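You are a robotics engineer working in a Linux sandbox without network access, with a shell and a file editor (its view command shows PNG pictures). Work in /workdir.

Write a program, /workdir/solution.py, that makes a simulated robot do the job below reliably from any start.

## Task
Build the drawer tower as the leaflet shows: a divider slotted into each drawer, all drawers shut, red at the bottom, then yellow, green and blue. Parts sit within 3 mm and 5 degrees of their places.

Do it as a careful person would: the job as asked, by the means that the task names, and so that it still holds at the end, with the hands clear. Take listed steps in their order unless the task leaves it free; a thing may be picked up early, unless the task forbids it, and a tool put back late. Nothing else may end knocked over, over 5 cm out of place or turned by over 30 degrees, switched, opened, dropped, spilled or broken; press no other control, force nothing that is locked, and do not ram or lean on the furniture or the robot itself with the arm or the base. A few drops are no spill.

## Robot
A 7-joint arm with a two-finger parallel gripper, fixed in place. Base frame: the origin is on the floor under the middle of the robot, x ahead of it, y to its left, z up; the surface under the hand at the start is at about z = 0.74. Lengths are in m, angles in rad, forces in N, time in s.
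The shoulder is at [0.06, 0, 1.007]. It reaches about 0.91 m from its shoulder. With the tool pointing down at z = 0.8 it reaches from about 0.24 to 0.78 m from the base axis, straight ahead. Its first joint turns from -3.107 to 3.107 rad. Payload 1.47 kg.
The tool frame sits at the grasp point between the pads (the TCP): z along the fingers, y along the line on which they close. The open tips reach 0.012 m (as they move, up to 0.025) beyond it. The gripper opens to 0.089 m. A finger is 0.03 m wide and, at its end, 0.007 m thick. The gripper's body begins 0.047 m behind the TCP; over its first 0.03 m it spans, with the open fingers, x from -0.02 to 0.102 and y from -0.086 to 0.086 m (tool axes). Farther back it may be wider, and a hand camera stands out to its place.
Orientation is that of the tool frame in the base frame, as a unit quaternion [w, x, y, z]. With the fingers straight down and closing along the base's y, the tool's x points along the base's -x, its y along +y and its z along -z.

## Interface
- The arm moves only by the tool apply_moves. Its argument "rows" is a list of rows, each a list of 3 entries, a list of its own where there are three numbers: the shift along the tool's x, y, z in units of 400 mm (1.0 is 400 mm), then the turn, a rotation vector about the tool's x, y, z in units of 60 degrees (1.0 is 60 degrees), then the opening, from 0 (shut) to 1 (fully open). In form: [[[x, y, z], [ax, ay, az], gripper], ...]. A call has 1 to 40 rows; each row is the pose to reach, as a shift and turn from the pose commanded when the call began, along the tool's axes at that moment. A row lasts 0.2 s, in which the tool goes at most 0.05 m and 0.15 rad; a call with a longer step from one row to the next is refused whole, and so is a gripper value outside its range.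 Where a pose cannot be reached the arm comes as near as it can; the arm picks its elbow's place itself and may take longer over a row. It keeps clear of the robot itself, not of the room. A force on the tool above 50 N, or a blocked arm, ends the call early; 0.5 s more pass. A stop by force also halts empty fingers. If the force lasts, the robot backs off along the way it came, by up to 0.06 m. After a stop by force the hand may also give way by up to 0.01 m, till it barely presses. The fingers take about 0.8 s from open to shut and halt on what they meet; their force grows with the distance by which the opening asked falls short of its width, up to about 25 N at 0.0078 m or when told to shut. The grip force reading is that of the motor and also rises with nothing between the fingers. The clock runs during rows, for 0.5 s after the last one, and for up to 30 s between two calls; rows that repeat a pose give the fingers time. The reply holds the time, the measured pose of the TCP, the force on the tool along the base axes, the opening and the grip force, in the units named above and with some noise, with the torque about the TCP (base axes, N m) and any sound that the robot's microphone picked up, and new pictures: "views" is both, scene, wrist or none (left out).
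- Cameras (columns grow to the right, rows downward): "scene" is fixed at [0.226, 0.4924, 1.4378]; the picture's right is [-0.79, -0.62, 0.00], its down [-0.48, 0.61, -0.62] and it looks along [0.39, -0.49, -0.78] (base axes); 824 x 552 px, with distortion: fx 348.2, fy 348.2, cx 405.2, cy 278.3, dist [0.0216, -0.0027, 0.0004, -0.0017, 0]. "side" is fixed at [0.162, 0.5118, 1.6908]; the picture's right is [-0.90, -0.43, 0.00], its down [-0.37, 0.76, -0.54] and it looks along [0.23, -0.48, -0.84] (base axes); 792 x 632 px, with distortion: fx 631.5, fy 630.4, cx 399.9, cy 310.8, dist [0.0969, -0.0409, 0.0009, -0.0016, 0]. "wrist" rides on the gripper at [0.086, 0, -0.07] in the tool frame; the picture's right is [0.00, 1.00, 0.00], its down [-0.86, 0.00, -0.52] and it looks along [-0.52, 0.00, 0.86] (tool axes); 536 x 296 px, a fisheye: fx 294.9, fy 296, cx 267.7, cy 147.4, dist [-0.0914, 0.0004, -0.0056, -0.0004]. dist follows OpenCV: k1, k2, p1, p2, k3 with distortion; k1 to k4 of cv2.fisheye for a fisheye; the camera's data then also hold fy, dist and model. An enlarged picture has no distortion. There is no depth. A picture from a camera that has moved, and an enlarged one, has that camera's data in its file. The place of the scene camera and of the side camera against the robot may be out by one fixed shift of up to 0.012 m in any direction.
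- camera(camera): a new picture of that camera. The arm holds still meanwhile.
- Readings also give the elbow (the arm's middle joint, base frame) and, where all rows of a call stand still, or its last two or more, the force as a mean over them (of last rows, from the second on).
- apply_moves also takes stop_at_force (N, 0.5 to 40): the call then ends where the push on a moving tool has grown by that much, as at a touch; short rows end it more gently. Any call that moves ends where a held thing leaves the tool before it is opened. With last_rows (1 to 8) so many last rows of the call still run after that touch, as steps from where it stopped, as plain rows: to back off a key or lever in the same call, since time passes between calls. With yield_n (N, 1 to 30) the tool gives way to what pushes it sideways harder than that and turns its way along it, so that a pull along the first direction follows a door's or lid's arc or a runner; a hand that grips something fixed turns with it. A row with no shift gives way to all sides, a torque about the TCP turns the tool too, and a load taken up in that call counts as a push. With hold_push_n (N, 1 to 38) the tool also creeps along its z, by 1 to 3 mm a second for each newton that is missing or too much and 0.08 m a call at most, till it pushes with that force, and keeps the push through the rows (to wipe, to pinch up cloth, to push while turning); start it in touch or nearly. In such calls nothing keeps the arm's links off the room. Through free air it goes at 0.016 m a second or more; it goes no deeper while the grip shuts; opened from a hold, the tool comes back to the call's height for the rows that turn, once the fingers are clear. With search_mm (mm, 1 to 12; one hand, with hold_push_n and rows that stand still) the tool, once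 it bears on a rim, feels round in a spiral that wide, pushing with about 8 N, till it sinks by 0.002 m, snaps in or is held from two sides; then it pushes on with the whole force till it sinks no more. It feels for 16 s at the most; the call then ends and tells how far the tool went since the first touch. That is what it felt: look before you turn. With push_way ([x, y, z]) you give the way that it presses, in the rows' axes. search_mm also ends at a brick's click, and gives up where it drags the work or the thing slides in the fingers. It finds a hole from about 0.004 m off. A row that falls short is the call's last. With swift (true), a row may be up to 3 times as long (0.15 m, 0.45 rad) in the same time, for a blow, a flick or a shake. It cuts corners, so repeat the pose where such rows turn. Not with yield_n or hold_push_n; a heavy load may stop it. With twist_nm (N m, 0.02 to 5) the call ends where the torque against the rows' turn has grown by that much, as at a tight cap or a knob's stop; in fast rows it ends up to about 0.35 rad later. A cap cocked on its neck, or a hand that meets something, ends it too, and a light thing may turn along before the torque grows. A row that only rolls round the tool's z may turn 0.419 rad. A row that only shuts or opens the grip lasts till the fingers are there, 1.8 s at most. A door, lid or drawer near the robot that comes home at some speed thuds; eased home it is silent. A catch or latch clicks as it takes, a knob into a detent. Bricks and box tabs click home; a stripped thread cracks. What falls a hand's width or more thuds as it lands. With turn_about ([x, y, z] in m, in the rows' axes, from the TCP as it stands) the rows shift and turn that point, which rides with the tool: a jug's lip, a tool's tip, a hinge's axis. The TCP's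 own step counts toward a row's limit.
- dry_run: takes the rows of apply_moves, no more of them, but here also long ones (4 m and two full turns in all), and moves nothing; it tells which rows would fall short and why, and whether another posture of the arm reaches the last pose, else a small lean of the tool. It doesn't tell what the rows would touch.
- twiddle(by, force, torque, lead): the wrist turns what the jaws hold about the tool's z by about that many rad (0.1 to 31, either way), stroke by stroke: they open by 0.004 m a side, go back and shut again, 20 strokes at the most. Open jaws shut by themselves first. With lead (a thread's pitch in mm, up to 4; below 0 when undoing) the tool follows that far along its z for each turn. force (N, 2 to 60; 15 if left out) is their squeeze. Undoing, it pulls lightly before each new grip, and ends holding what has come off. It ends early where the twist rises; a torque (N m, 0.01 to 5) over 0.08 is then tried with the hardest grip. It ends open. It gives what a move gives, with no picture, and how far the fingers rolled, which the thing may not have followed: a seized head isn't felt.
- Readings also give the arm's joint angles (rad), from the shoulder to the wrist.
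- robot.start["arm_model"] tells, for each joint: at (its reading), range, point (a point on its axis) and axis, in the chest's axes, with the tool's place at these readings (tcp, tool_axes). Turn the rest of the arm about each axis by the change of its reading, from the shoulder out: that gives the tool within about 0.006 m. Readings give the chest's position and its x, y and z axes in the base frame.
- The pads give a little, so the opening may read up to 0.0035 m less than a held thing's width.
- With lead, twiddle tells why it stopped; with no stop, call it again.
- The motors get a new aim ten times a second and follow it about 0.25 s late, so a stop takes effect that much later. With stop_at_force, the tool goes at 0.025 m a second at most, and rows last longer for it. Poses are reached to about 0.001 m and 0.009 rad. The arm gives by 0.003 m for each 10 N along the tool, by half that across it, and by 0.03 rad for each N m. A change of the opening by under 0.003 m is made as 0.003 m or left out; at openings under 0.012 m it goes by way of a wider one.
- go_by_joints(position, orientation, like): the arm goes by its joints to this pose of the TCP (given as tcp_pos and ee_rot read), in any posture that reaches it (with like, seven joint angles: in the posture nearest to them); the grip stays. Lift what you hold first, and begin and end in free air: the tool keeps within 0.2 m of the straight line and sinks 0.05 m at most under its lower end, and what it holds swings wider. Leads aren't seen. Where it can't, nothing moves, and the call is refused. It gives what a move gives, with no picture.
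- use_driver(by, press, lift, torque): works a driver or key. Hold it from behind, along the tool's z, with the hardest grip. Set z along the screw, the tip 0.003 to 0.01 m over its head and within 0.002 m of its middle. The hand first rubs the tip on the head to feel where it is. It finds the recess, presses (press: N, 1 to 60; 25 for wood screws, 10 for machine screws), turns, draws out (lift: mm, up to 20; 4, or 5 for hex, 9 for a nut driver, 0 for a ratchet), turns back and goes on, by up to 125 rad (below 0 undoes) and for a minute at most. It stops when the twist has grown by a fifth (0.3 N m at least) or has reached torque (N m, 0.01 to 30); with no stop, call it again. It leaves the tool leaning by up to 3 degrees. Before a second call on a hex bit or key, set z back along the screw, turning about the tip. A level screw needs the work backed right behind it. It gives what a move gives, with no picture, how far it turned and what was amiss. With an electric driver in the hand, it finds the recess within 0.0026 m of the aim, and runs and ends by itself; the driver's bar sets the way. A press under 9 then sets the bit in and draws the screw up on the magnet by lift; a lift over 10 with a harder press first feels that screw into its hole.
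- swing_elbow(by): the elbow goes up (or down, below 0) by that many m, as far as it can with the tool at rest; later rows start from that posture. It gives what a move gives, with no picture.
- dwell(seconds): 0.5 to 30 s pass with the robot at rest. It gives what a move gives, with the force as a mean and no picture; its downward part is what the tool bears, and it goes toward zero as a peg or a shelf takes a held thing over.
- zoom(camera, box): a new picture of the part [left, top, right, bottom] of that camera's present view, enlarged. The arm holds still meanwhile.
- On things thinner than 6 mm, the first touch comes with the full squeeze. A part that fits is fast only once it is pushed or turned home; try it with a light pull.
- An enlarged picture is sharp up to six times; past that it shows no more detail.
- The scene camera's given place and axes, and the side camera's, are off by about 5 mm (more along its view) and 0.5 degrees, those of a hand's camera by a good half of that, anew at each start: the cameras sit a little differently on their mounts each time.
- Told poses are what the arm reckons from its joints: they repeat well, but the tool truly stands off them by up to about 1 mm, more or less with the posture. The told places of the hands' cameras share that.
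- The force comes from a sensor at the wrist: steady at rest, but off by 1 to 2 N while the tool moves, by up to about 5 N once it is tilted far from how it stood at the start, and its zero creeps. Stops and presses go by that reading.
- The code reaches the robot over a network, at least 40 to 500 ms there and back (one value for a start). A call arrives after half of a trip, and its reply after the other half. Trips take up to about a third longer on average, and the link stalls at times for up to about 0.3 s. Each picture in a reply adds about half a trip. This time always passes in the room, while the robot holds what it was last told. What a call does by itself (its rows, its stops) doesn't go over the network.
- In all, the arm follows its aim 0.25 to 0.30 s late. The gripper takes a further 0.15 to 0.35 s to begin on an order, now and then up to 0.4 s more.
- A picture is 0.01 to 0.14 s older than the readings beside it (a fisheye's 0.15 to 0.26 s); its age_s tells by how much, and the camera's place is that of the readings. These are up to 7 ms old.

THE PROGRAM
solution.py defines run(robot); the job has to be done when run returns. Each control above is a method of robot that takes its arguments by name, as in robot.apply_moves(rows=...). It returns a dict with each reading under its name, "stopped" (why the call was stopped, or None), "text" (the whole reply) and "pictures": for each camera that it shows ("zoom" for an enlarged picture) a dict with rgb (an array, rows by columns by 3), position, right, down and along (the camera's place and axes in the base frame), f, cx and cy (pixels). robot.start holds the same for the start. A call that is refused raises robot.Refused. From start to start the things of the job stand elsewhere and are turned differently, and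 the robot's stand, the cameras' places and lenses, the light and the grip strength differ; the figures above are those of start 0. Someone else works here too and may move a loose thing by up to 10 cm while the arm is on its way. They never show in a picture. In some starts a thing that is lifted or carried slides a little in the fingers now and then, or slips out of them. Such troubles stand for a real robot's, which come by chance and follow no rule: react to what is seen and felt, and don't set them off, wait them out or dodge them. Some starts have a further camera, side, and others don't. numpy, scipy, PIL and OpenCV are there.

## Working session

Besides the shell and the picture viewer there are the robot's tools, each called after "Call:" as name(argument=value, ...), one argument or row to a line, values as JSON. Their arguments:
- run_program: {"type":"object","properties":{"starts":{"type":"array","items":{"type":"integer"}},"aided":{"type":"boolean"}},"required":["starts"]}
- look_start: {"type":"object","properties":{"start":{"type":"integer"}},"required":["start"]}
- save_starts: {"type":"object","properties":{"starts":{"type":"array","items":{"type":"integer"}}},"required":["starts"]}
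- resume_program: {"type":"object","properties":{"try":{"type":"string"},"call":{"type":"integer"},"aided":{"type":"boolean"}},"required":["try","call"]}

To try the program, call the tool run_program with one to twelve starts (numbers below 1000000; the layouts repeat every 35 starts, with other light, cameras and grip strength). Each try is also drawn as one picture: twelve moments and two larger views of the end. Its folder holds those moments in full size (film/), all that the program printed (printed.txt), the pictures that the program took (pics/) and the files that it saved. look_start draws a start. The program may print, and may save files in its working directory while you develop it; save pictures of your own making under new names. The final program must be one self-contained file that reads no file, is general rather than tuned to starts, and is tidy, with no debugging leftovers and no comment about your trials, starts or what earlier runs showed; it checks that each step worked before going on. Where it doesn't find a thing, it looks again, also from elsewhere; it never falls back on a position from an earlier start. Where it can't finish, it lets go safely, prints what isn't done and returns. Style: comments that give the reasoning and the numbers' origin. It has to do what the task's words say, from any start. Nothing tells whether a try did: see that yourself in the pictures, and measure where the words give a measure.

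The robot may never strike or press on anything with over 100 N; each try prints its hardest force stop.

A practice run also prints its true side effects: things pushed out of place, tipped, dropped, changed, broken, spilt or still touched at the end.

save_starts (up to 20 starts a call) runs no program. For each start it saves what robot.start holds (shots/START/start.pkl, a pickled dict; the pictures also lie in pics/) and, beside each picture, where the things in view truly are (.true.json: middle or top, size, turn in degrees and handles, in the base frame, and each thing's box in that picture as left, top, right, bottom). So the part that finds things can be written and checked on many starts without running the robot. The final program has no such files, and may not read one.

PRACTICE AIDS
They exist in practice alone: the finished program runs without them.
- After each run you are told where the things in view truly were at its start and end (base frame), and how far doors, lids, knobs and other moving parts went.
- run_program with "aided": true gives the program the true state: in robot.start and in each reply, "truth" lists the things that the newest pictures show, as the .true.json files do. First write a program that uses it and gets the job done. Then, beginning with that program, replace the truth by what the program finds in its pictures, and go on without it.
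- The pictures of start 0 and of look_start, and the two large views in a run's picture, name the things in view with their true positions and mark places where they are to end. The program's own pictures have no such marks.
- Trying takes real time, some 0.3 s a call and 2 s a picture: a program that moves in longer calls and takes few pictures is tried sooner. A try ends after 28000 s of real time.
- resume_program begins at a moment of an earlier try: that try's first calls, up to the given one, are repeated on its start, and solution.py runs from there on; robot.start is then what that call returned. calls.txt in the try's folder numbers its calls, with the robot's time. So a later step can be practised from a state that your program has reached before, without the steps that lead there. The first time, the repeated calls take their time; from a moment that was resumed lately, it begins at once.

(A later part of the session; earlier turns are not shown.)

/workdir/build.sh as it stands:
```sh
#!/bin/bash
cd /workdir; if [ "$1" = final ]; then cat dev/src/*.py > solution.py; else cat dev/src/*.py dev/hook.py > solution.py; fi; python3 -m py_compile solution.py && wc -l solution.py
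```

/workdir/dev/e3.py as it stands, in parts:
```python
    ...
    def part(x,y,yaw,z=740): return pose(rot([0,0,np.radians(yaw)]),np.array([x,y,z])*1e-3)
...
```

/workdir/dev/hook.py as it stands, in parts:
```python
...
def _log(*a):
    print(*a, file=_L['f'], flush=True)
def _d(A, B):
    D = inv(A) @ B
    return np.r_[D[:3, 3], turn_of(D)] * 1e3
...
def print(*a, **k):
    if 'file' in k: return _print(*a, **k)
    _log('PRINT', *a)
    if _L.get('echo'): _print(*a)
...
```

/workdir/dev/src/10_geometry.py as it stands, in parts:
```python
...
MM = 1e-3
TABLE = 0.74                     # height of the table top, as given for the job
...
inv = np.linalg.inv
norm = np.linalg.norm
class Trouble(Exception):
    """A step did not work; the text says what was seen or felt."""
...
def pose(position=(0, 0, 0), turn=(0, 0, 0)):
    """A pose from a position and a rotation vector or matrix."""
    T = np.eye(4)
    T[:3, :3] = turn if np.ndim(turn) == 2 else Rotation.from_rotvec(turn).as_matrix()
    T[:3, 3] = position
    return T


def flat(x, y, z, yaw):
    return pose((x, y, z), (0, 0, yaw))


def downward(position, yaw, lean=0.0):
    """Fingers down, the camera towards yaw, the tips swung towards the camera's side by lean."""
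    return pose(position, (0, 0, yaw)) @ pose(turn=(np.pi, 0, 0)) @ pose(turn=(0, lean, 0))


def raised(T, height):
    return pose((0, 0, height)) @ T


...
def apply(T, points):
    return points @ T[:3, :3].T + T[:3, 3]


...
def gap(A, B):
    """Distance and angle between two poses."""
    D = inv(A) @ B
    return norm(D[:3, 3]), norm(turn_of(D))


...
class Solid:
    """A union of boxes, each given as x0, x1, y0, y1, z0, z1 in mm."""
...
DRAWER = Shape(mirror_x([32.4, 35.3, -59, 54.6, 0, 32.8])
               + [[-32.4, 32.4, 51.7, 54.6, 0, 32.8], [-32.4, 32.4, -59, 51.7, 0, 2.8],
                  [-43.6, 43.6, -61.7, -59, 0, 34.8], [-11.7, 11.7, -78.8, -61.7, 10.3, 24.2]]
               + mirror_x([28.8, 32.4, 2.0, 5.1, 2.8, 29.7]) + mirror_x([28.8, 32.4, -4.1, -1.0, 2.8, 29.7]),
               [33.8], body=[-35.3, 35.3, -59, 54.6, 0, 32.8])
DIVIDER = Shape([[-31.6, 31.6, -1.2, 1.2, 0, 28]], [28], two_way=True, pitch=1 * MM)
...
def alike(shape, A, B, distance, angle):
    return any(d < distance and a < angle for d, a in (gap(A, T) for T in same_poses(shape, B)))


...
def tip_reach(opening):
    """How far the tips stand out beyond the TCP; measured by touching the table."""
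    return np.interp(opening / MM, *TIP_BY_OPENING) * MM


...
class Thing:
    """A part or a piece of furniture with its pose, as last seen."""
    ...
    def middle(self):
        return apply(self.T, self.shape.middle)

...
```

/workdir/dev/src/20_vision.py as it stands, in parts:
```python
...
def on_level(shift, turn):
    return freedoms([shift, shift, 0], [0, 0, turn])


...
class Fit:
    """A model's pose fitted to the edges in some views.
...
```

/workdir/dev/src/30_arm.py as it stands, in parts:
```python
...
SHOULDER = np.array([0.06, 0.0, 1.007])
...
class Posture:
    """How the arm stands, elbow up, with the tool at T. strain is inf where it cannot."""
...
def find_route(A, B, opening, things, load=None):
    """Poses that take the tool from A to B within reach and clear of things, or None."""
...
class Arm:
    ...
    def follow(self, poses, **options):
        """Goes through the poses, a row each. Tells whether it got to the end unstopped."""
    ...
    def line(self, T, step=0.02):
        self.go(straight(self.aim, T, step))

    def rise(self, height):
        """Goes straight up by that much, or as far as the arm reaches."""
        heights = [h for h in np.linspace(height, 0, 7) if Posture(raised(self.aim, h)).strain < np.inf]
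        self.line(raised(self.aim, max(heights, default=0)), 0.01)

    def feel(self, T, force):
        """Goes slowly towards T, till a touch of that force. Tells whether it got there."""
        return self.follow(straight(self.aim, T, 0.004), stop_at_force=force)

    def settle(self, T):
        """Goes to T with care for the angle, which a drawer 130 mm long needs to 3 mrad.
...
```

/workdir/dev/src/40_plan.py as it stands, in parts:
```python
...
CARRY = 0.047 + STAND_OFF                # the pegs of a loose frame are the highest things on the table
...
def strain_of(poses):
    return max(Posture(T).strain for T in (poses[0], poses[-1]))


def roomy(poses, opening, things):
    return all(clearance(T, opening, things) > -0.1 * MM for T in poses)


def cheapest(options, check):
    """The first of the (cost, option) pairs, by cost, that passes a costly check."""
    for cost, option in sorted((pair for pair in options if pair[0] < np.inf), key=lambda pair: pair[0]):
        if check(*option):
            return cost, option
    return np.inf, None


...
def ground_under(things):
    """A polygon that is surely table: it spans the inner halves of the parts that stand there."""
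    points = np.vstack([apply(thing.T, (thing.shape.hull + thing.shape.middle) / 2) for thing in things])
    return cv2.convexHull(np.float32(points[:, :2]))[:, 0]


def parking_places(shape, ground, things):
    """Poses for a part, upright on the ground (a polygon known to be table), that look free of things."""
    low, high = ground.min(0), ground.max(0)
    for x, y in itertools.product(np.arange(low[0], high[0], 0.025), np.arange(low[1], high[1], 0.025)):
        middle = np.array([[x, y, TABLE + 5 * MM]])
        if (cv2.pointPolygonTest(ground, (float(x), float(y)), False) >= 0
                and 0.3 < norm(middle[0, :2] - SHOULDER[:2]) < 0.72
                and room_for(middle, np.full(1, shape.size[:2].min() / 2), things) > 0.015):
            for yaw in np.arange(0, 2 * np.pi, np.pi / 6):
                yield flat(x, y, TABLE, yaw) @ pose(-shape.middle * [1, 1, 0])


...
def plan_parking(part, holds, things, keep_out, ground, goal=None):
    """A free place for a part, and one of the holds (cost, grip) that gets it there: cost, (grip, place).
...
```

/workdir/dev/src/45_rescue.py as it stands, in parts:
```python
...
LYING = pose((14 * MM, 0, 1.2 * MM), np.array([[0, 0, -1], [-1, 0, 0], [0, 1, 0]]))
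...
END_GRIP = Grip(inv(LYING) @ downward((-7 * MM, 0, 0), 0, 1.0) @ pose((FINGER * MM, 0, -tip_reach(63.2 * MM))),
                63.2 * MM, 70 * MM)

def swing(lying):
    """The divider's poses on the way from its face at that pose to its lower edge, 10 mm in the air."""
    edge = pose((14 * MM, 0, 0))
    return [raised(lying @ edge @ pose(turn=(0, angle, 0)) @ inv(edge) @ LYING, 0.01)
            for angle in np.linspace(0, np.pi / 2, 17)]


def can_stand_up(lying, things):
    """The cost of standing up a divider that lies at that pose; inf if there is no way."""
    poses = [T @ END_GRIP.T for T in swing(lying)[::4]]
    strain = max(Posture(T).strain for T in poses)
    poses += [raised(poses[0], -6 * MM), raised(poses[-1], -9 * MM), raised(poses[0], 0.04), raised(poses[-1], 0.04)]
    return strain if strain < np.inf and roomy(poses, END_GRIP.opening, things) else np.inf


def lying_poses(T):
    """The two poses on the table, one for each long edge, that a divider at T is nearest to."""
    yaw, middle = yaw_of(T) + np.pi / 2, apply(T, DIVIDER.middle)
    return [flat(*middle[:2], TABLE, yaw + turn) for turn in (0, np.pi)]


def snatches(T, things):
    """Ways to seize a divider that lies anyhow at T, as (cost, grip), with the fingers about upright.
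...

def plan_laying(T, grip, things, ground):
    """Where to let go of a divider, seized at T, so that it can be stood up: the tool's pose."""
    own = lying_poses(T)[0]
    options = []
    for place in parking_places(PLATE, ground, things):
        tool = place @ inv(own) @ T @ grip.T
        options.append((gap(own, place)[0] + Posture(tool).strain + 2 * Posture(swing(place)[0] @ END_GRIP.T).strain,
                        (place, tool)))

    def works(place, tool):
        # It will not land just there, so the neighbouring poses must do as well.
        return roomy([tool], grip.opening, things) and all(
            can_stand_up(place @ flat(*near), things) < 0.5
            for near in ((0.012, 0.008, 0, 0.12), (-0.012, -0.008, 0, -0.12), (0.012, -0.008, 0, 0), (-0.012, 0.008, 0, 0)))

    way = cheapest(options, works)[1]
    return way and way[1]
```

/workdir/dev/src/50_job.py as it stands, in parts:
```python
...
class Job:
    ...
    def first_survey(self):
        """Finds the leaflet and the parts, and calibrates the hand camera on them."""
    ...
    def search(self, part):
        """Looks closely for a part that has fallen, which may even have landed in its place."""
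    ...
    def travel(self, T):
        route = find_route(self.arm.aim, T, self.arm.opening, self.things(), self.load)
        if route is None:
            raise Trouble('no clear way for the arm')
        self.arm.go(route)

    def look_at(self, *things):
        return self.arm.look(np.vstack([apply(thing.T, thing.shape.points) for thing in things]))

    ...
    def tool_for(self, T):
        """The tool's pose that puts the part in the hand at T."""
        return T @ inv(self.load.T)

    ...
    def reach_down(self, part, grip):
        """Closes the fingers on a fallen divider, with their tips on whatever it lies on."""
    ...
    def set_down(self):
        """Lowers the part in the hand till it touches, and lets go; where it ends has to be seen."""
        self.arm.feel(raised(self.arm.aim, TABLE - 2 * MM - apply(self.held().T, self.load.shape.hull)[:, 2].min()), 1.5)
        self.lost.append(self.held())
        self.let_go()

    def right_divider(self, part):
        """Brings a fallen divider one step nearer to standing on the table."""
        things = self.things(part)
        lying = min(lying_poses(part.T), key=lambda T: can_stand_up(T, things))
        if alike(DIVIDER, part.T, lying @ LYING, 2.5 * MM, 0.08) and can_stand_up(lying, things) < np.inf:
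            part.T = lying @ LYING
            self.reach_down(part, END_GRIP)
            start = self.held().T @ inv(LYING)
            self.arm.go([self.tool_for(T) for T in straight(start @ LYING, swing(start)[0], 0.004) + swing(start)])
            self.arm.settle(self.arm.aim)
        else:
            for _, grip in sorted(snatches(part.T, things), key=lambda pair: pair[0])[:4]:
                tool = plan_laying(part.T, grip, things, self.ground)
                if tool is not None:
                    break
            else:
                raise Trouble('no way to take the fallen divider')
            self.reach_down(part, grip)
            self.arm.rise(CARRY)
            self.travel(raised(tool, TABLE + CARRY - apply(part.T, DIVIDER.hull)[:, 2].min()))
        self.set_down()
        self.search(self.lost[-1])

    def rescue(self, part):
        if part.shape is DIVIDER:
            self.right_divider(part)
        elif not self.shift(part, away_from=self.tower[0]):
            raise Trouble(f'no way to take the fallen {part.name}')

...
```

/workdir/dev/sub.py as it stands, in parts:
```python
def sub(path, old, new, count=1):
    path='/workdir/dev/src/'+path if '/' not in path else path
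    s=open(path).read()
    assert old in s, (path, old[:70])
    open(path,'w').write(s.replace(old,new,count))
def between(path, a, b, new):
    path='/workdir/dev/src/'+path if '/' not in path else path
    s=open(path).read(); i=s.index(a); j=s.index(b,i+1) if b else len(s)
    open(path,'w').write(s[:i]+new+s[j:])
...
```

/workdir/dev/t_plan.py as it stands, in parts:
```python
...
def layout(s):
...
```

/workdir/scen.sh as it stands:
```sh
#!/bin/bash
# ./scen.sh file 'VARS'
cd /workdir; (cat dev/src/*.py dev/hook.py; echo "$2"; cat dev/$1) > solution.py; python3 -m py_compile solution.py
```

View /workdir/start0/pics/000_side.png

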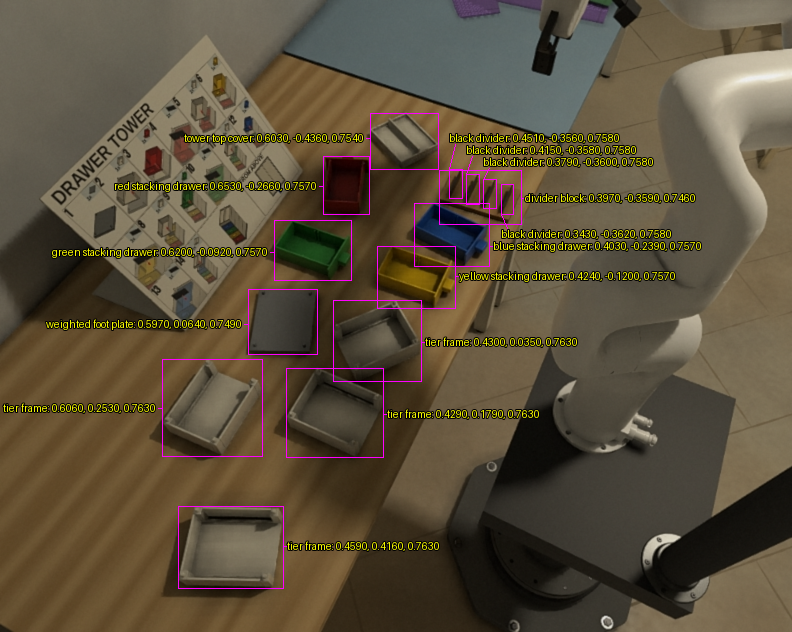

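```bash
cd /workdir; cat dev/t_st.py dev/t_base.py dev/t_plan.py dev/sub.py sm.sh dev/ov.py
```

```text
import sys; sys.argv=sys.argv[:1]
exec(open('/workdir/dev/t_plan.py').read())
for r in (.35,.45,.55,.65,.72):
    print(r,[round(float(can_stand_up(flat(.06+r,0,TABLE,y),[])),2) for y in np.arange(0,6.28,np.pi/6)])
l=flat(.55,0,TABLE,1.57); print([round(float(clearance(T,.07,[])),4) for T in (l@LYING@END_GRIP.T, raised(swing(l)[-1],-.01)@END_GRIP.T)], tilt_of(swing(l)[-1]), swing(l)[-1][:3,3], apply(l@LYING,DIVIDER.middle), polar(swing(l)[-1]@END_GRIP.T))
loose,leaf=layout(7); t0=time.time(); T=flat(.45,.0,TABLE,.3)@LYING; loose=[t for t in loose if norm(t.middle[:2]-[.45,0])>.12]
S=sorted(snatches(T,loose),key=lambda p:p[0]); print(len(S),[(round(c,2),round(g.width,4),(T@g.T)[:3,3]*1e3) for c,g in S[:3]],time.time()-t0)
print(plan_laying(T,S[0][1],loose,ground_under(loose)),time.time()-t0)
from ov import *
import re
SHP={'frame':FRAME,'plate':PLATE,'cover':COVER,'divider':DIVIDER}
def things_of(r):
    out=[]
    for n,b,T in r['things']:
        sh=EASEL if n=='leaflet' else Shape(b,[0]) if n=='block' else SHP.get(n,DRAWER)
        out.append(Thing(n,sh,T))
    return out
if __name__=='__main__':
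  for run in sys.argv[1:]:
    d=glob.glob(f'/workdir/runs/{run}')[0]; V=pickle.load(open(d+'/views.pkl','rb')); L=open(d+'/log.txt').read().split('\n'); out=[]
    for i,l in enumerate(L):
        if l.startswith('> build_in'):
            m=re.search(r'fit v\[(\d+)\] measure_load',L[i+2])
            if not m: continue
            r=V[int(m[1])]; v=mkview(r); th=things_of(r); name=r['load'][0]
            best=max(r['fits'],key=lambda f:f[4]); held=Thing(name,SHP.get(name,DRAWER),best[3])
            p=[t for t in th if t.name=='plate'][0]
            tw=[t for t in th if t.name!='leaflet' and norm(t.T[:2,3]-p.T[:2,3])<.02]
            base=[t for t in tw if t.shape in ((DRAWER,) if name=='divider' else (FRAME,PLATE))][-1]
            bl=[t for t in th if t is not base]+[held]
            f=Fit(base.shape,base.T,[v],on_level(3*MM,.02),bl)
            g=[Fit(base.shape,pose(s)@base.T@flat(0,0,0,.2),[v],on_level(3*MM,.02),bl).match for s in ((.03,.02,0),(-.02,-.03,0))]
            D=inv(base.T)@f.T
            out.append(f"{name[:3]}/{base.name[:3]} m{f.match:.2f} s{f.seen:.2f} {D[0,3]*1e3:.1f},{D[1,3]*1e3:.1f},{yaw_of(D)*1e3:.0f} off{max(g):.2f}")
    print(run,' | '.join(out))
from lib import *
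import os
SH={'weighted':('plate',PLATE),'tier':('frame',FRAME),'stacking':(None,DRAWER),'cover':('cover',COVER),'block':('block',block_with(BLOCK_SLOTS))}
def layout(s):
    th={}
    for f in glob.glob(f'shots/{s}/pics/*.true.json'):
        for t in json.load(open(f))['things']: th[(t['name'],tuple(t['centre']))]=t
    if os.path.exists(f'runs/008_start{s}'):
        for l in pickle.load(open(f'runs/008_start{s}/log.pkl','rb')):
            for t in l['rr']['truth']:
                if ('leaf' in t['name'] or 'block' in t['name']) and not any(k[0]==t['name'] for k in th): th[(t['name'],0)]=t
    out=[]; leaf=None
    for t in th.values():
        T=flat(*t['centre'][:2],TABLE,np.radians(t['yaw']))
        if 'leaf' in t['name']: leaf=Thing('leaflet',EASEL,T@pose((0,-.0965,0))@LEAFLET_LEAN)
        for k,(n,sh) in SH.items():
            if k in t['name']:
                if sh is DRAWER: T=T@pose((0,.0117,0)); n=t['name'].split()[0]+' drawer'
                if not any(norm(o.T[:2,3]-T[:2,3])<.01 for o in out): out.append(Thing(n,sh,T))
    if leaf is None and os.path.exists(f'runs/008_start{s}'):
        import t_detect; leaf=find_leaflet(t_detect.load(s)[0][:6])
    return out,leaf
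class FA:
    aim=survey_stations(0)[6]; opening=.02
    def grip(s,o): s.opening=o
    def go(s,r): s.aim=r[-1]; s.rows=len(r)
class J(Job):
    def __init__(s,loose,leaf):
        s.arm=FA(); s.leaflet=leaf; s.tower=[]; s.loose=loose; s.slots=BLOCK_SLOTS; s.load=None; s.log=[]
        s.ground=ground_under(loose)
    def pick(s,part,grip):
        s.arm.opening=grip.opening; s.travel(part.T@grip.hover); s.arm.aim=raised(part.T@grip.T,CARRY); s.arm.opening=0
        s.load=Thing(part.name,part.shape,inv(grip.T)); s.grip=grip
        if part.shape is DIVIDER:
            y=(inv(s.block.T)@part.T)[1,3]; s.slots=tuple(k for k in s.slots if abs(k*MM-y)>MM); s.block.shape=block_with(s.slots)
        else: s.loose.remove(part)
        s.log.append(f"{part.name[:3]}{'' if grip.final else '*'}({polar(part.T@grip.T)[5]:.2f},{Posture(part.T@grip.T).stretch:.2f}){'!' if grip.cost-polar(part.T@grip.T)[5]**2>.55 else ''}")
        return True
    def sight(s,goal,grip,seat): return seat
    def park(s,place):
        s.travel(raised(place,CARRY)@inv(s.load.T)); s.loose.append(Thing(s.load.name,s.load.shape,place)); s.load=None; s.log.append('PARK')
    def build_in(s,goal,seat):
        s.travel(raised(seat,goal.rise)@inv(s.load.T)); s.log[-1]+='%.2f'%Posture(s.arm.aim).stretch; s.arm.aim=raised(seat@s.grip.T,.045); s.tower.append(Thing(goal.name,goal.shape,goal.home)); s.load=None
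for n in map(int,sys.argv[1:]):
    loose,leaf=layout(n); t0=time.time()
    if leaf is None: leaf=Thing('leaflet',EASEL,flat(max(t.T[0,3] for t in loose if abs(t.T[1,3])<.3)+.12,0.1,TABLE,-np.pi/2)@LEAFLET_LEAN)
    if not any(t.name=='block' for t in loose): b=[t for t in loose if 'blue' in t.name][0]; loose.append(Thing('block',block_with(BLOCK_SLOTS),flat(b.T[0,3]+.02,b.T[1,3]-.15,TABLE,-1.5)))
    j=J(loose,leaf); k=len(loose)
    try:
        j.choose_front()
        while j.to_do: g=j.goal(); j.build_in(g,j.fetch(g))
    except Trouble as e: j.log.append('FAIL '+str(e))
    print(n,k,f'{time.time()-t0:.0f}s front {np.degrees(wrap(yaw_of(j.tower[0].T)+np.pi/2)):.0f}',' '.join(j.log),flush=True)
def sub(path, old, new, count=1):
    path='/workdir/dev/src/'+path if '/' not in path else path
    s=open(path).read()
    assert old in s, (path, old[:70])
    open(path,'w').write(s.replace(old,new,count))
def between(path, a, b, new):
    path='/workdir/dev/src/'+path if '/' not in path else path
    s=open(path).read(); i=s.index(a); j=s.index(b,i+1) if b else len(s)
    open(path,'w').write(s[:i]+new+s[j:])
G,V,F,A,P,R,J='10_geometry.py','20_vision.py','25_fallen.py','30_arm.py','40_plan.py','45_rescue.py','50_job.py'
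#!/bin/bash
# summary of runs: ./sm.sh 010
for d in /workdir/runs/$1_start*; do echo "== $(basename $d) $(grep END $d/log.txt) parks $(grep -c '> park' $d/log.txt) feels $(grep -c 'feel/build_in\|feel/lower' $d/log.txt)"; grep -E "Trouble|Setback|Not built|Error|Refused|not done|left the|thud" $d/log.txt | cut -c1-${2:-200}; done
from lib import *
from mont import mont
def mkview(r,M=None):
    rgb=cv2.imdecode(r['jpg'],1); t=r['told']
    v=View(dict(rgb=rgb,f=r['f'],cx=r['centre'][0],cy=r['centre'][1],right=t[:3,0],down=t[:3,1],along=t[:3,2],position=t[:3,3]),r['tool'],r['width'],r['M'] if M is None else M); return v
def draw(r,up=2,raw=False):
    v=mkview(r); im=(255*(v.rgb/255.)**.6).astype(np.uint8); im=cv2.resize(im,None,fx=up,fy=up,interpolation=cv2.INTER_CUBIC)
    last={}
    for f in r['fits']:
        if f[0] not in last or f[4]>last[f[0]][4]: last[f[0]]=f
    ths=[Thing(n,Shape(b,[0],pitch=1.5*MM),T) for n,b,T0,T,m in last.values()]
    for t,c in zip([] if raw else ths,[(255,0,255),(0,255,255),(255,255,0)]):
        P=apply(t.T,t.shape.points); s=v.shows(P,ths)
        for u in (v.project(P[s])+.5)*up-.5: cv2.circle(im,tuple(np.rint(u*8).astype(int)),6,c,-1,cv2.LINE_AA,3)
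    cv2.putText(im,f"{r['id']} {r['by']}",(5,25),0,.9,(255,255,255),2)
    return im
if __name__=='__main__':
    V=pickle.load(open(glob.glob(f'/workdir/runs/{sys.argv[1]}')[0]+'/views.pkl','rb')); ids=sys.argv[2:]
    mont([draw(V[int(i.rstrip('r'))],raw=i.endswith('r')) for i in ids],'/workdir/m1.png',2 if len(ids)<=4 else 3,900 if len(ids)<=4 else 600,1)
```

```bash
cd /workdir; ./build.sh; cat dev/lib.py; cat > dev/t_st.py <<'E'
import sys; sys.argv=sys.argv[:1]
exec(open('/workdir/dev/t_plan.py').read())
for n in (1,2,4,5,7,8,12,13):
    loose,leaf=layout(n); ground=ground_under(loose); t0=time.time()
    fr=min([t for t in loose if t.name=='frame'],key=lambda t:norm(t.middle[:2]-[.5,0]))
    loose=[t for t in loose if t is not fr and t.name!='red drawer']+([leaf] if leaf else [])
    ps=list(parking_places(Solid([[-20,20,-20,20,0,3]]),ground,loose))
    c=np.array([can_stand_up(p,loose) for p in ps]); 
    print(n,len(ps),(c<np.inf).sum(),(c<.5).sum(),(c<.2).sum(),'%.1f'%(time.time()-t0))
E
cd dev; OMP_NUM_THREADS=1 python3 t_st.py
```

```text
2020 solution.py
import sys,pickle,time,glob,json
sys.path.insert(0,'/workdir'); sys.path.insert(0,'/workdir/dev')
exec(compile(''.join(open(f).read() for f in sorted(glob.glob('/workdir/dev/src/*.py'))),'/workdir/solution.py','exec'))
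np.set_printoptions(suppress=True,linewidth=170,precision=2)Traceback (most recent call last):
  File "/workdir/dev/t_st.py", line 4, in <module>
    loose,leaf=layout(n); ground=ground_under(loose); t0=time.time()
                                 ~~~~~~~~~~~~^^^^^^^
  File "/workdir/solution.py", line 1233, in ground_under
    points = np.vstack([apply(thing.T, (thing.shape.hull + thing.shape.middle) / 2) for thing in things])
    return _nx.concatenate(arrs, 0, dtype=dtype, casting=casting)
           ~~~~~~~~~~~~~~~^^^^^^^^^^^^^^^^^^^^^^^^^^^^^^^^^^^^^^^
ValueError: need at least one array to concatenate
```

```bash
cd /workdir; OMP_NUM_THREADS=1 python3 dev/t_st.py
```

```text
1 1392 58 58 51 4.9
2 1188 153 149 108 5.7
4 708 27 27 22 2.7
5 1140 70 68 42 4.6
7 2160 171 167 125 8.3
8 1104 110 104 70 3.7
12 1968 147 143 120 7.8
13 1164 30 30 17 3.6
```

```bash
cd /workdir; cat > /tmp/e.py <<'E'
import sys; sys.path.insert(0,'/workdir/dev')
from sub import *
between(R,'def swing(lying):','def lying_poses','''def end_grip_cost(lying, things):
    """The strain of taking a divider that lies at that pose by its ends; inf if there is no way."""
    poses = [raised(lying @ LYING @ END_GRIP.T, height) for height in (4 * MM, 0.03, CARRY)]
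    strain = strain_of(poses)
    return strain if strain < np.inf and roomy(poses, END_GRIP.opening, things) else np.inf


''')
between(R,'def plan_laying',None,'''def plan_laying(T, grip, things, ground):
    """Where to let go of a divider, seized at T, so that it can be stood up: the tool's pose."""
    own, options = lying_poses(T)[0], []
    for place in parking_places(DIVIDER, ground, things, 0.035):
        tool = place @ inv(own) @ T @ grip.T
        options.append((gap(own, place)[0] + Posture(tool).strain + 2 * Posture(place @ LYING @ END_GRIP.T).strain,
                        (place, tool)))
    # It will not land just there, so the neighbouring poses should do as well.
    for spread in (1, 0.5, 0):
        near = [flat(*spread * np.array([12 * x, 8 * y, 0, 120 * x * y]) * MM) for x in (1, -1) for y in (1, -1)]
        way = cheapest(options, lambda place, tool: all(end_grip_cost(place @ T, things) < 0.6 for T in near)
                       and roomy([raised(tool, 4 * MM)], grip.opening, things))[1]
        if way:
            return way[1]
    return None
''')
sub(P,'def parking_places(shape, ground, things):','def parking_places(shape, ground, things, room=0.015):')
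sub(P,'shape.size[:2].min() / 2), things) > 0.015):','shape.size[:2].min() / 2 + room), things) > 0):')
between(J,'    def right_divider','    def rescue','''    def right_divider(self, part):
        """Brings a fallen divider one step nearer to standing on the table."""
        things = self.things(part)
        lying = min(lying_poses(part.T), key=lambda T: end_grip_cost(T, things))
        if alike(DIVIDER, part.T, lying @ LYING, 2.5 * MM, 0.08) and end_grip_cost(lying, things) < np.inf:
            upright = Thing(part.name, DIVIDER, lying @ flat(0, 0, 0, -np.pi / 2))
            way = plan_parking(upright, [(0, END_GRIP)], things, [], self.ground)[1]
            if way is None:
                raise Trouble('no room to stand the fallen divider up')
            part.T = lying @ LYING
            self.reach_down(part, END_GRIP)
            self.arm.rise(CARRY)
            self.travel(self.tool_for(raised(way[1], CARRY)))
            self.arm.settle(self.tool_for(raised(way[1], 0.01)))
        else:
            for _, grip in sorted(snatches(part.T, things), key=lambda pair: pair[0])[:4]:
                tool = plan_laying(part.T, grip, things, self.ground)
                if tool is not None:
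                    break
            else:
                raise Trouble('no way to take the fallen divider')
            self.reach_down(part, grip)
            self.arm.rise(CARRY)
            self.travel(raised(tool, TABLE + CARRY - apply(part.T, DIVIDER.hull)[:, 2].min()))
        self.set_down()
        self.search(self.lost[-1])

''')
E
python3 /tmp/e.py; cat > dev/t_st.py <<'E'
import sys; sys.argv=sys.argv[:1]
exec(open('/workdir/dev/t_plan.py').read())
for n in (1,2,4,5,7,8,12,13):
    loose,leaf=layout(n); ground=ground_under(loose); t0=time.time()
    fr=min([t for t in loose if t.name=='frame'],key=lambda t:norm(t.middle[:2]-[.5,0]))
    loose=[t for t in loose if t is not fr and t.name!='red drawer']+([leaf] if leaf else [])
    ps=list(parking_places(DIVIDER,ground,loose))
    c=np.array([end_grip_cost(p,loose) for p in ps]); t1=time.time()
    l=ps[c.argmin()]; T=l@LYING
    w=plan_parking(Thing('',DIVIDER,l@flat(0,0,0,-np.pi/2)),[(0,END_GRIP)],loose,[],ground); t2=time.time()
    r=w[1] and find_route(raised(T@END_GRIP.T,CARRY),raised(w[1][1]@END_GRIP.T,CARRY),0.06,loose,Thing('',DIVIDER,inv(END_GRIP.T))); 
    S=sorted(snatches(T,loose),key=lambda p:p[0]); t3=time.time(); pl=plan_laying(T,S[0][1],loose,ground)
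    print(n,len(ps),(c<np.inf).sum(),(c<.5).sum(),(c<.2).sum(),'park %.2f %.1fs'%(w[0],t2-t1),r and len(r),'lay',pl is not None,'%.1f'%(time.time()-t3))
E
OMP_NUM_THREADS=1 python3 dev/t_st.py
```

```text
1 2364 402 397 316 park 0.10 0.7s 29 lay True 0.7
2 1836 382 377 259 park 0.05 0.7s 22 lay True 0.7
4 1368 182 182 130 park 0.05 0.6s 23 lay True 0.5
5 2124 344 337 232 park 0.03 0.8s 22 lay True 0.9
7 3204 639 624 497 park 0.08 0.8s 25 lay True 0.9
8 1812 426 419 323 park 0.05 0.8s 23 lay True 0.7
12 3144 670 653 520 park 0.04 1.3s 22 lay True 1.3
13 2124 243 240 160 park 0.05 0.7s 22 lay True 0.7
```

```bash
cd /workdir; ./scen.sh scen_div.py "SEED=0; DROPS=3; KINDS=['table']"
```

```text
(no output)
```

Call:
run_program(
  starts=[2],
)

```text
start 2: the program ran to its end; ended at 415 s after 177 calls; force stops 0; side effects: none; picture: runs/014_start2/film.png
truly, at the start (base frame, m): weighted foot plate middle [0.705, -0.071, 0.749], turned -116.0 degrees; tier frame middle [0.478, 0.067, 0.763], turned -58.0 degrees; red stacking drawer middle [0.712, -0.38, 0.757], turned 164.0 degrees; black divider middle [0.474, -0.455, 0.758], turned -90.0 degrees; tier frame middle [0.678, 0.07, 0.763], turned -95.0 degrees; yellow stacking drawer middle [0.504, -0.185, 0.757], turned -108.0 degrees; black divider middle [0.51, -0.455, 0.758], turned -90.0 degrees; tier frame middle [0.546, 0.299, 0.763], turned -92.0 degrees; green stacking drawer middle [0.714, -0.219, 0.757], turned -98.0 degrees; black divider middle [0.546, -0.455, 0.758], turned -90.0 degrees; tier frame middle [0.733, 0.212, 0.763], turned 93.0 degrees; blue stacking drawer middle [0.527, -0.321, 0.757], turned -79.0 degrees; black divider middle [0.582, -0.455, 0.758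], turned -90.0 degrees; tower top cover middle [0.732, -0.553, 0.754], turned 125.0 degrees
truly, at the end (base frame, m): weighted foot plate middle [0.705, -0.071, 0.749], turned -116.0 degrees; tier frame middle [0.478, 0.067, 0.763], turned -58.0 degrees; red stacking drawer middle [0.712, -0.38, 0.757], turned 164.0 degrees; black divider middle [0.474, -0.455, 0.758], turned -90.0 degrees; tier frame middle [0.678, 0.07, 0.763], turned -95.0 degrees; yellow stacking drawer middle [0.504, -0.185, 0.757], turned -108.0 degrees; black divider middle [0.51, -0.455, 0.758], turned -90.0 degrees; tier frame middle [0.546, 0.299, 0.763], turned -92.0 degrees; green stacking drawer middle [0.714, -0.219, 0.757], turned -98.0 degrees; black divider middle [0.556, -0.039, 0.754], turned -178.0 degrees; tier frame middle [0.733, 0.212, 0.763], turned 93.0 degrees; blue stacking drawer middle [0.527, -0.321, 0.757], turned -79.0 degrees; black divider middle [0.582, -0.455, 0.758], turned -90.0 degrees; tower top cover middle [0.732, -0.553, 0.754], turned 125.0 degrees; divider block middle [0.528, -0.455, 0.746], turned -90.0 degrees
truly, parts that move: door lever turns from 0 (shut) to 40 (open) degrees: -0 at the start, -0 to -0 on the way, -0 at the end
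```

```bash
cd /workdir; sed -n '/> pick/,$p' runs/014_start2/log.txt | cut -c1-190 | grep -v "go/travel" | head -90
```

```text
> pick divider  ('grip', array([ 0. ,  0. , 38.4]), 0.0) cpu 37
  t=93 grip/pick n=2 z=0.8835 err [ 0.  -0.   0.   1.5  3.7 -0.2] F [0.1, 0.1, -0.2] w 0.013 j3 0.23 j6 0.84 j7 -2.21  
    fit v[14] pick block m=0.64 seen=0.74 f=502 d [-0.6 -0.5  0.2  0.   0.  -1.6]
  t=99 go/line n=2 z=0.8387 err [ 0.1  0.1 -0.5 -2.8 -0.  -3.3] F [0.0, 0.0, 0.0] w 0.013 j3 -0.10 j6 1.10 j7 -2.36  
  t=103 feel/pick n=15 z=0.7829 err [-0.1 -0.1  0.2 -2.8 -0.  -3.3] F [-0.1, 0.1, -0.2] w 0.013 j3 -0.09 j6 0.99 j7 -2.36  
  t=105 grip/pick n=2 z=0.7829 err [-0.1 -0.1  0.2 -2.8 -0.  -3.3] F [0.1, -0.1, -0.2] w 0.0025 j3 -0.09 j6 0.99 j7 -2.36  
  t=107 go/pick n=10 z=0.8599 err [-0.4  0.   0.2 -2.8 -0.  -3.3] F [-0.1, 0.1, -0.4] w 0.0025 j3 -0.08 j6 1.15 j7 -2.35  
    fit v[15] measure_load divider m=0.81 seen=0.26 f=777 d [ 0.  -0.7 -0.   0.  -0.  -1.4]
  t=114 grip/_scenario n=2 z=0.8552 err [-0.2 -0.3  0.1 -4.3  0.4  3.1] F [0.2, -0.3, -0.1] w 0.013 j3 0.09 j6 0.90 j7 -1.52  
DROP 0 table [565.3 -11.9]
  t=116 go/line n=7 z=0.9051 err [ 0.6  0.1  0.  -4.3  0.4  3.1] F [0.4, -0.1, -0.1] w 0.013 j3 0.10 j6 1.02 j7 -1.51  
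> search divider cpu 37
  t=118 grip/search n=2 z=0.9049 err [ 0.4  0.2 -0.2 -4.3  0.4  3.1] F [0.4, -0.2, -0.1] w 0.0889 j3 0.10 j6 1.02 j7 -1.52  
PRINT fallen divider m 0.63 seen 3.01 worth 0.52 tilt 1.56 [574.3 -19.5 741.4]
> right_divider divider cpu 40
> reach_down divider  ('grip', array([ 0.1, 21.5, 14.3]), 0.0) cpu 41
  t=146 grip/reach_down n=2 z=0.9301 err [ 0.  -0.1  0.1 -1.8  0.9  0.9] F [0.1, -0.3, -0.6] w 0.0356 j3 0.20 j6 1.01 j7 -2.13  
    fit v[20] reach_down divider m=0.69 seen=0.58 f=1051 d [ 0.2  0.  -0.4  0.   0.4  0. ]
  t=157 go/line n=2 z=0.8032 err [ 0.2  0.3  0.3  1.3 -1.5  0.6] F [0.4, 0.0, -0.2] w 0.0356 j3 -0.48 j6 0.73 j7 1.47  
  t=160 feel/reach_down n=11 z=0.7643 err [ 0.  -0.5  2.9  1.3 -1.5  0.6] F [-0.1, -0.1, 0.5] w 0.0356 j3 -0.43 j6 0.65 j7 1.43 stopped in row 11: the force on the tool changed by as much as
  t=161 reach_down/w n=1 z=0.7643 err [-0.1  0.  -0.1  1.3 -1.5  0.6] F [0.0, -0.2, 0.2] w 0.0356 j3 -0.43 j6 0.65 j7 1.43  
  t=162 grip/reach_down n=2 z=0.7648 err [-0.1  0.   0.4  1.3 -1.5  0.6] F [-0.3, 0.0, 1.2] w 0.0281 j3 -0.43 j6 0.65 j7 1.43  
  t=164 go/line n=9 z=0.8414 err [ 0.   0.6  0.   1.3 -1.5  0.6] F [0.2, 0.0, -0.3] w 0.0281 j3 -0.50 j6 0.82 j7 1.51  
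> set_down cpu 41
  t=182 feel/set_down n=20 z=0.7651 err [ 0.   0.2  2.  -0.   0.  -2.2] F [0.1, -0.2, 0.4] w 0.0281 j3 0.13 j6 0.65 j7 -2.56 stopped in row 20: the force on the tool changed by as much as wa
  t=183 grip/let_go n=2 z=0.7650 err [-0.1  0.  -0.1 -0.   0.  -2.2] F [0.1, -0.2, -0.1] w 0.0349 j3 0.13 j6 0.65 j7 -2.56  
  t=185 go/line n=6 z=0.8099 err [ 0.  -0.1 -0.2 -0.5 -1.9 -2.2] F [0.2, 0.1, -0.3] w 0.0349 j3 0.15 j6 0.75 j7 -2.57  
> search divider cpu 41
  t=187 grip/search n=2 z=0.8098 err [ 0.  -0.1 -0.3 -0.5 -1.9 -2.2] F [0.4, 0.2, -0.2] w 0.0889 j3 0.15 j6 0.75 j7 -2.57  
  t=199 swing j3 -0.78 -> -0.78 [-0.1  0.  -0.1] 
  t=204 swing j3 -0.56 -> -0.56 [0.1 0.  0.1] 
PRINT fallen divider m 0.56 seen 2.93 worth 0.45 tilt 1.54 [589.8 -10.7 741.3]
> right_divider divider cpu 44
> reach_down divider  ('grip', array([-0. , 22. , 29.3]), 0.0) cpu 45
  t=217 grip/reach_down n=2 z=0.9302 err [-0.2 -0.   0.1 -0.9 -1.8 -3.8] F [0.2, -0.2, -0.1] w 0.0698 j3 -0.14 j6 1.03 j7 -2.17  
    fit v[25] reach_down divider m=0.72 seen=0.67 f=965 d [ 0.5  0.   0.7  0.  -1.5  0. ]
  t=224 go/line n=2 z=0.8030 err [-0.3  0.3 -0.2 -4.8  3.9 -0.9] F [0.1, -0.2, 0.2] w 0.0698 j3 -0.07 j6 1.03 j7 -2.50  
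  t=227 feel/reach_down n=11 z=0.7628 err [ 0.6 -0.   0.9 -4.8  3.9 -0.9] F [0.7, -0.3, 0.8] w 0.0698 j3 -0.06 j6 1.02 j7 -2.58 stopped in row 11: the force on the tool changed by as much as
  t=228 reach_down/w n=1 z=0.7628 err [ 0.   0.  -0.3 -4.8  3.9 -0.9] F [0.5, -0.3, 0.4] w 0.0698 j3 -0.06 j6 1.02 j7 -2.58  
  t=230 grip/reach_down n=2 z=0.7637 err [-0.2 -0.3  0.6  1.8 -0.6  1.1] F [-0.2, -0.2, 3.2] w 0.0634 j3 -0.06 j6 1.03 j7 -2.59  
  t=233 go/line n=9 z=0.8402 err [-0.5  0.1  0.1  0.3 -1.5  0.2] F [0.3, -0.1, -0.2] w 0.0634 j3 -0.08 j6 1.05 j7 -2.43  
  t=240 go/line n=5 z=0.7806 err [-0.3 -0.2  0.  -0.2 -1.3 -2. ] F [-0.1, 0.0, -0.2] w 0.0634 j3 -0.41 j6 1.20 j7 -0.84  
> set_down cpu 45
  t=241 feel/set_down n=3 z=0.7702 err [-0.1 -0.1  1.6 -0.2 -1.3 -2. ] F [-0.1, 0.0, 0.2] w 0.0634 j3 -0.40 j6 1.19 j7 -0.84 stopped in row 3: the force on the tool changed by as much as was
  t=242 grip/let_go n=2 z=0.7702 err [-0.1  0.   0.  -0.2 -1.3 -2. ] F [-0.3, 0.1, -0.2] w 0.0698 j3 -0.40 j6 1.19 j7 -0.84  
  t=244 go/line n=6 z=0.8149 err [-0.4 -0.  -0.3 -0.2 -1.3 -2. ] F [-0.2, 0.0, -0.3] w 0.0698 j3 -0.41 j6 1.26 j7 -0.86  
> search divider cpu 45
  t=246 grip/search n=2 z=0.8149 err [-0.2 -0.  -0.2 -0.2 -1.3 -2. ] F [-0.1, 0.1, -0.2] w 0.0889 j3 -0.41 j6 1.26 j7 -0.86  
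  t=256 swing j3 -1.15 -> -0.62 [0.3 0.3 0.3] 
PRINT fallen divider m 0.51 seen 2.93 worth 0.37 tilt 0.03 [591.2 -36.  755.7]
RESULT 0 table moves 2 OK
> pick divider  ('grip', array([ 0. ,  0. , 38.4]), 0.0) cpu 49
  t=275 grip/pick n=2 z=0.9303 err [-0.1  0.2  0.2  1.7 -1.  -3.7] F [0.2, 0.2, 0.3] w 0.0133 j3 -0.02 j6 1.03 j7 -2.15  
    fit v[30] pick divider m=0.69 seen=0.75 f=969 d [-0.2 -0.1  0.  -0.   0.   0.1]
  t=284 go/line n=2 z=0.8346 err [ 0.3 -0.1 -0.4  1.   3.9 -1.2] F [0.1, 0.2, 0.1] w 0.0133 j3 -0.47 j6 0.84 j7 0.28  
  t=287 feel/pick n=15 z=0.7787 err [ 0.3  0.1  0.3 -0.9  4.4 -1.2] F [0.2, 0.2, 0.3] w 0.0133 j3 -0.42 j6 0.71 j7 0.24  
  t=289 grip/pick n=2 z=0.7788 err [ 0.3 -0.   0.4 -0.9  4.4 -1.2] F [0.2, 0.2, 0.3] w 0.0025 j3 -0.42 j6 0.71 j7 0.24  
    fit v[31] measure_load divider m=0.59 seen=0.26 f=778 d [-0.   1.   0.  -0.  -0.  -0.4]
  t=292 go/pick n=10 z=0.8556 err [-0.2 -0.5  0.2 -0.9  4.4 -1.2] F [0.0, 0.0, -0.1] w 0.0025 j3 -0.47 j6 0.88 j7 0.30  
    fit v[32] measure_load divider m=0.81 seen=0.26 f=778 d [ 0.   1.   0.   0.  -0.  -0.9]
  t=296 grip/_scenario n=2 z=0.8542 err [ 0.2 -0.1 -0.6 -2.  -2.1 -4.8] F [0.0, 0.1, 0.3] w 0.013 j3 -0.48 j6 0.86 j7 0.23  
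DROP 1 table [540.3 -36.9]
  t=298 go/line n=7 z=0.9050 err [-0.  -0.1  0.2 -2.  -2.1 -2.8] F [-0.1, 0.1, -0.1] w 0.013 j3 -0.49 j6 0.99 j7 0.27  
> search divider cpu 49
  t=300 grip/search n=2 z=0.9049 err [-0.  -0.1  0.  -2.  -2.1 -2.8] F [-0.1, 0.2, 0.0] w 0.0889 j3 -0.49 j6 0.99 j7 0.27  
  t=306 swing j3 -0.60 -> -0.60 [ 0.  -0.1 -0.1] 
  t=311 swing j3 -0.57 -> -0.57 [-0.1  0.  -0.1] 
PRINT fallen divider m 0.57 seen 3.01 worth 0.42 tilt 0.00 [539.6 -37.4 754. ]
RESULT 1 table moves 0 OK
> pick divider  ('grip', array([-0. , -0. , 38.4]), 0.0) cpu 53
  t=325 grip/pick n=2 z=0.9303 err [-0.2 -0.1  0.2 -1.7  1.   1.2] F [-0.1, 0.2, 0.2] w 0.013 j3 -0.30 j6 1.00 j7 -2.16  
  t=332 swing j3 -0.65 -> -0.65 [0.  0.  0.1] 
    fit v[37] pick divider m=0.71 seen=0.51 f=968 d [ 0.3  0.  -0.  -0.   0.  -0.5]
  t=334 go/line n=2 z=0.8346 err [ 0.6  0.2 -0.4 -2.3 -1.6  1.1] F [-0.3, 0.2, 0.3] w 0.013 j3 -0.65 j6 0.76 j7 0.11  
  t=334 swing j3 -0.65 -> -0.65 [0. 0. 0.] 
  t=338 feel/pick n=15 z=0.7787 err [-0.2 -0.1  0.3 -2.3 -1.6  1.1] F [0.4, 0.4, 0.3] w 0.013 j3 -0.57 j6 0.63 j7 0.02  
  t=340 grip/pick n=2 z=0.7786 err [-0.1  0.3  0.2 -2.3 -1.6  1.1] F [0.2, 0.4, 0.3] w 0.0025 j3 -0.57 j6 0.63 j7 0.02  
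    fit v[38] measure_load divider m=0.63 seen=0.26 f=776 d [ 0.  -0.8  0.  -0.   0.  -0.4]
  t=343 go/pick n=10 z=0.8562 err [ 0.3  0.2  0.8 -2.3 -1.6  1.1] F [0.0, 0.4, 0.1] w 0.0025 j3 -0.65 j6 0.81 j7 0.14  
  t=344 swing j3 -0.65 -> -0.65 [-0.2 -0.1 -0.5] 
    fit v[39] measure_load divider m=0.84 seen=0.26 f=776 d [-0.  -0.7  0.  -0.   0.  -1.1]
SCENARIO TROUBLE a move ended early: stopped in row 9: the held thing left the tool
> regroup cpu 54
  t=348 grip/free_hand n=2 z=0.8550 err [-0.1 -0.2  0.   2.7 -0.1 -1.9] F [0.2, 0.2, 0.2] w 0.013 j3 -0.58 j6 0.62 j7 -0.28  
  t=350 go/line n=7 z=0.9152 err [ 0.1 -0.5  0.2  2.7 -0.1 -1.9] F [0.2, 0.3, 0.0] w 0.013 j3 -0.60 j6 0.78 j7 -0.20  
  t=351 swing j3 -0.60 -> -0.60 [-0.2  0.  -0.5] 
> search divider cpu 54
  t=353 grip/search n=2 z=0.9148 err [-0.1 -0.4 -0.1  2.6  1.9 -1.9] F [0.1, 0.3, 0.3] w 0.0889 j3 -0.60 j6 0.78 j7 -0.20  
  t=360 swing j3 -0.85 -> -0.85 [-0.1  0.  -0.1] 
  t=365 swing j3 -0.62 -> -0.62 [0. 0. 0.] 
```

```bash
cd /workdir; cat > dev/scen_prof.py <<'E'

def _scenario(job):
    job.first_survey(); arm = job.arm
    d = min([t for t in job.loose if t.shape is DRAWER], key=lambda t: abs(norm(t.middle[:2]-SHOULDER[:2])-.48))
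    def look(yaw):
        job.travel(d.T @ downward((0, -0.02*np.cos(yaw), .11), yaw)); 
        d.T = Fit(DRAWER, d.T, [job.look_at(d)], on_level(6*MM, .05), job.things(d)).T
    yaw = min((0, np.pi), key=lambda y: abs(Posture(d.T @ downward((0,0,.1), y)).roll))
    arm.grip(.030); look(yaw); w = arm.width; sign = 1
    for depth in (29, 29, 23, 23, 17, 17, 11, 11, 6, 6):
        T0 = d.T.copy(); wall = 51.7*MM if sign > 0 else -59*MM; top = 32.8 if sign > 0 else 34.8
        def at(y, z): return T0 @ downward((0, y, z + tip_reach(w)), yaw)
        z = max(top - depth, 3.8)*MM; y0 = wall - sign*(w/2 + .026); y1 = wall - sign*(w/2 + .004)
        arm.line(at(y0, .06)); arm.feel(at(y0, z), 3); arm.feel(at(y1, z), 8); arm.follow([arm.aim]*2); ytrue = (inv(T0) @ arm.tool)[1, 3]
        arm.line(at(y0, z), .004); arm.line(at(y0, .07)); look(yaw)
        _log('PROFILE depth', top - z*1e3, 'sign', sign, 'thick', round((sign*((inv(T0) @ d.T)[1, 3] + wall - ytrue) - w/2)*1e3, 1), _d(T0, d.T))
        sign = -sign
def _run(robot): _scenario(Job(robot))
E
./scen.sh scen_prof.py ""
```

```text
(no output)
```

Call:
run_program(
  starts=[2],
)

```text
start 2: the program ran to its end; ended at 139 s after 61 calls; force stops 0; side effects: dt drawer1 is still touched; picture: runs/015_start2/film.png
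truly, at the start (base frame, m): weighted foot plate middle [0.705, -0.071, 0.749], turned -116.0 degrees; tier frame middle [0.478, 0.067, 0.763], turned -58.0 degrees; red stacking drawer middle [0.712, -0.38, 0.757], turned 164.0 degrees; black divider middle [0.474, -0.455, 0.758], turned -90.0 degrees; tier frame middle [0.678, 0.07, 0.763], turned -95.0 degrees; yellow stacking drawer middle [0.504, -0.185, 0.757], turned -108.0 degrees; black divider middle [0.51, -0.455, 0.758], turned -90.0 degrees; tier frame middle [0.546, 0.299, 0.763], turned -92.0 degrees; green stacking drawer middle [0.714, -0.219, 0.757], turned -98.0 degrees; black divider middle [0.546, -0.455, 0.758], turned -90.0 degrees; tier frame middle [0.733, 0.212, 0.763], turned 93.0 degrees; blue stacking drawer middle [0.527, -0.321, 0.757], turned -79.0 degrees; black divider middle [0.582, -0.455, 0.758], turned -90.0 degrees; tower top cover middle [0.732, -0.553, 0.754], turned 125.0 degrees
truly, at the end (base frame, m): weighted foot plate middle [0.705, -0.071, 0.749], turned -116.0 degrees; tier frame middle [0.478, 0.067, 0.763], turned -58.0 degrees; red stacking drawer middle [0.712, -0.38, 0.757], turned 164.0 degrees; black divider middle [0.474, -0.455, 0.758], turned -90.0 degrees; tier frame middle [0.678, 0.07, 0.763], turned -95.0 degrees; yellow stacking drawer middle [0.513, -0.188, 0.757], turned -108.0 degrees; black divider middle [0.51, -0.455, 0.758], turned -90.0 degrees; tier frame middle [0.546, 0.299, 0.763], turned -92.0 degrees; green stacking drawer middle [0.714, -0.219, 0.757], turned -98.0 degrees; black divider middle [0.546, -0.455, 0.758], turned -90.0 degrees; tier frame middle [0.733, 0.212, 0.763], turned 93.0 degrees; blue stacking drawer middle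 [0.527, -0.321, 0.757], turned -79.0 degrees; black divider middle [0.582, -0.455, 0.758], turned -90.0 degrees; tower top cover middle [0.732, -0.553, 0.754], turned 125.0 degrees; divider block middle [0.528, -0.455, 0.746], turned -90.0 degrees; drawer tower leaflet middle [0.935, -0.159, 0.873], turned -96.0 degrees
truly, parts that move: door lever turns from 0 (shut) to 40 (open) degrees: -0 at the start, -0 to -0 on the way, -0 at the end
on.py", line 2011, in run
    try: _run(robot)
         ~~~~^^^^^^^
  File "solution.py", line 2033, in _run
    def _run(robot): _scenario(Job(robot))
                     ~~~~~~~~~^^^^^^^^^^^^
  File "solution.py", line 2030, in _scenario
    arm.line(at(y0, z), .004); arm.line(at(y0, .07)); look(yaw)
    ~~~~~~~~^^^^^^^^^^^^^^^^^
  File "solution.py", line 1022, in line
    self.go(straight(self.aim, T, step))
    ~~~~~~~^^^^^^^^^^^^^^^^^^^^^^^^^^^^^
  File "solution.py", line 1017, in go
    raise Trouble('the arm falls short of its aim')
<run_path>.Trouble: the arm falls short of its aim
```

```bash
cd /workdir; grep -E "PROFILE|Trouble|Error" runs/015_start2/log.txt
```

```text
PROFILE depth 28.999999999999996 sign 1 thick 13.7 [0.1 9.6 0.  0.  0.  2. ]
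PROFILE depth 29.0 sign -1 thick -1.5 [-0.1  5.5  0.   0.   0.  -3.9]
    raise Trouble('the arm falls short of its aim')
<run_path>.Trouble: the arm falls short of its aim
```

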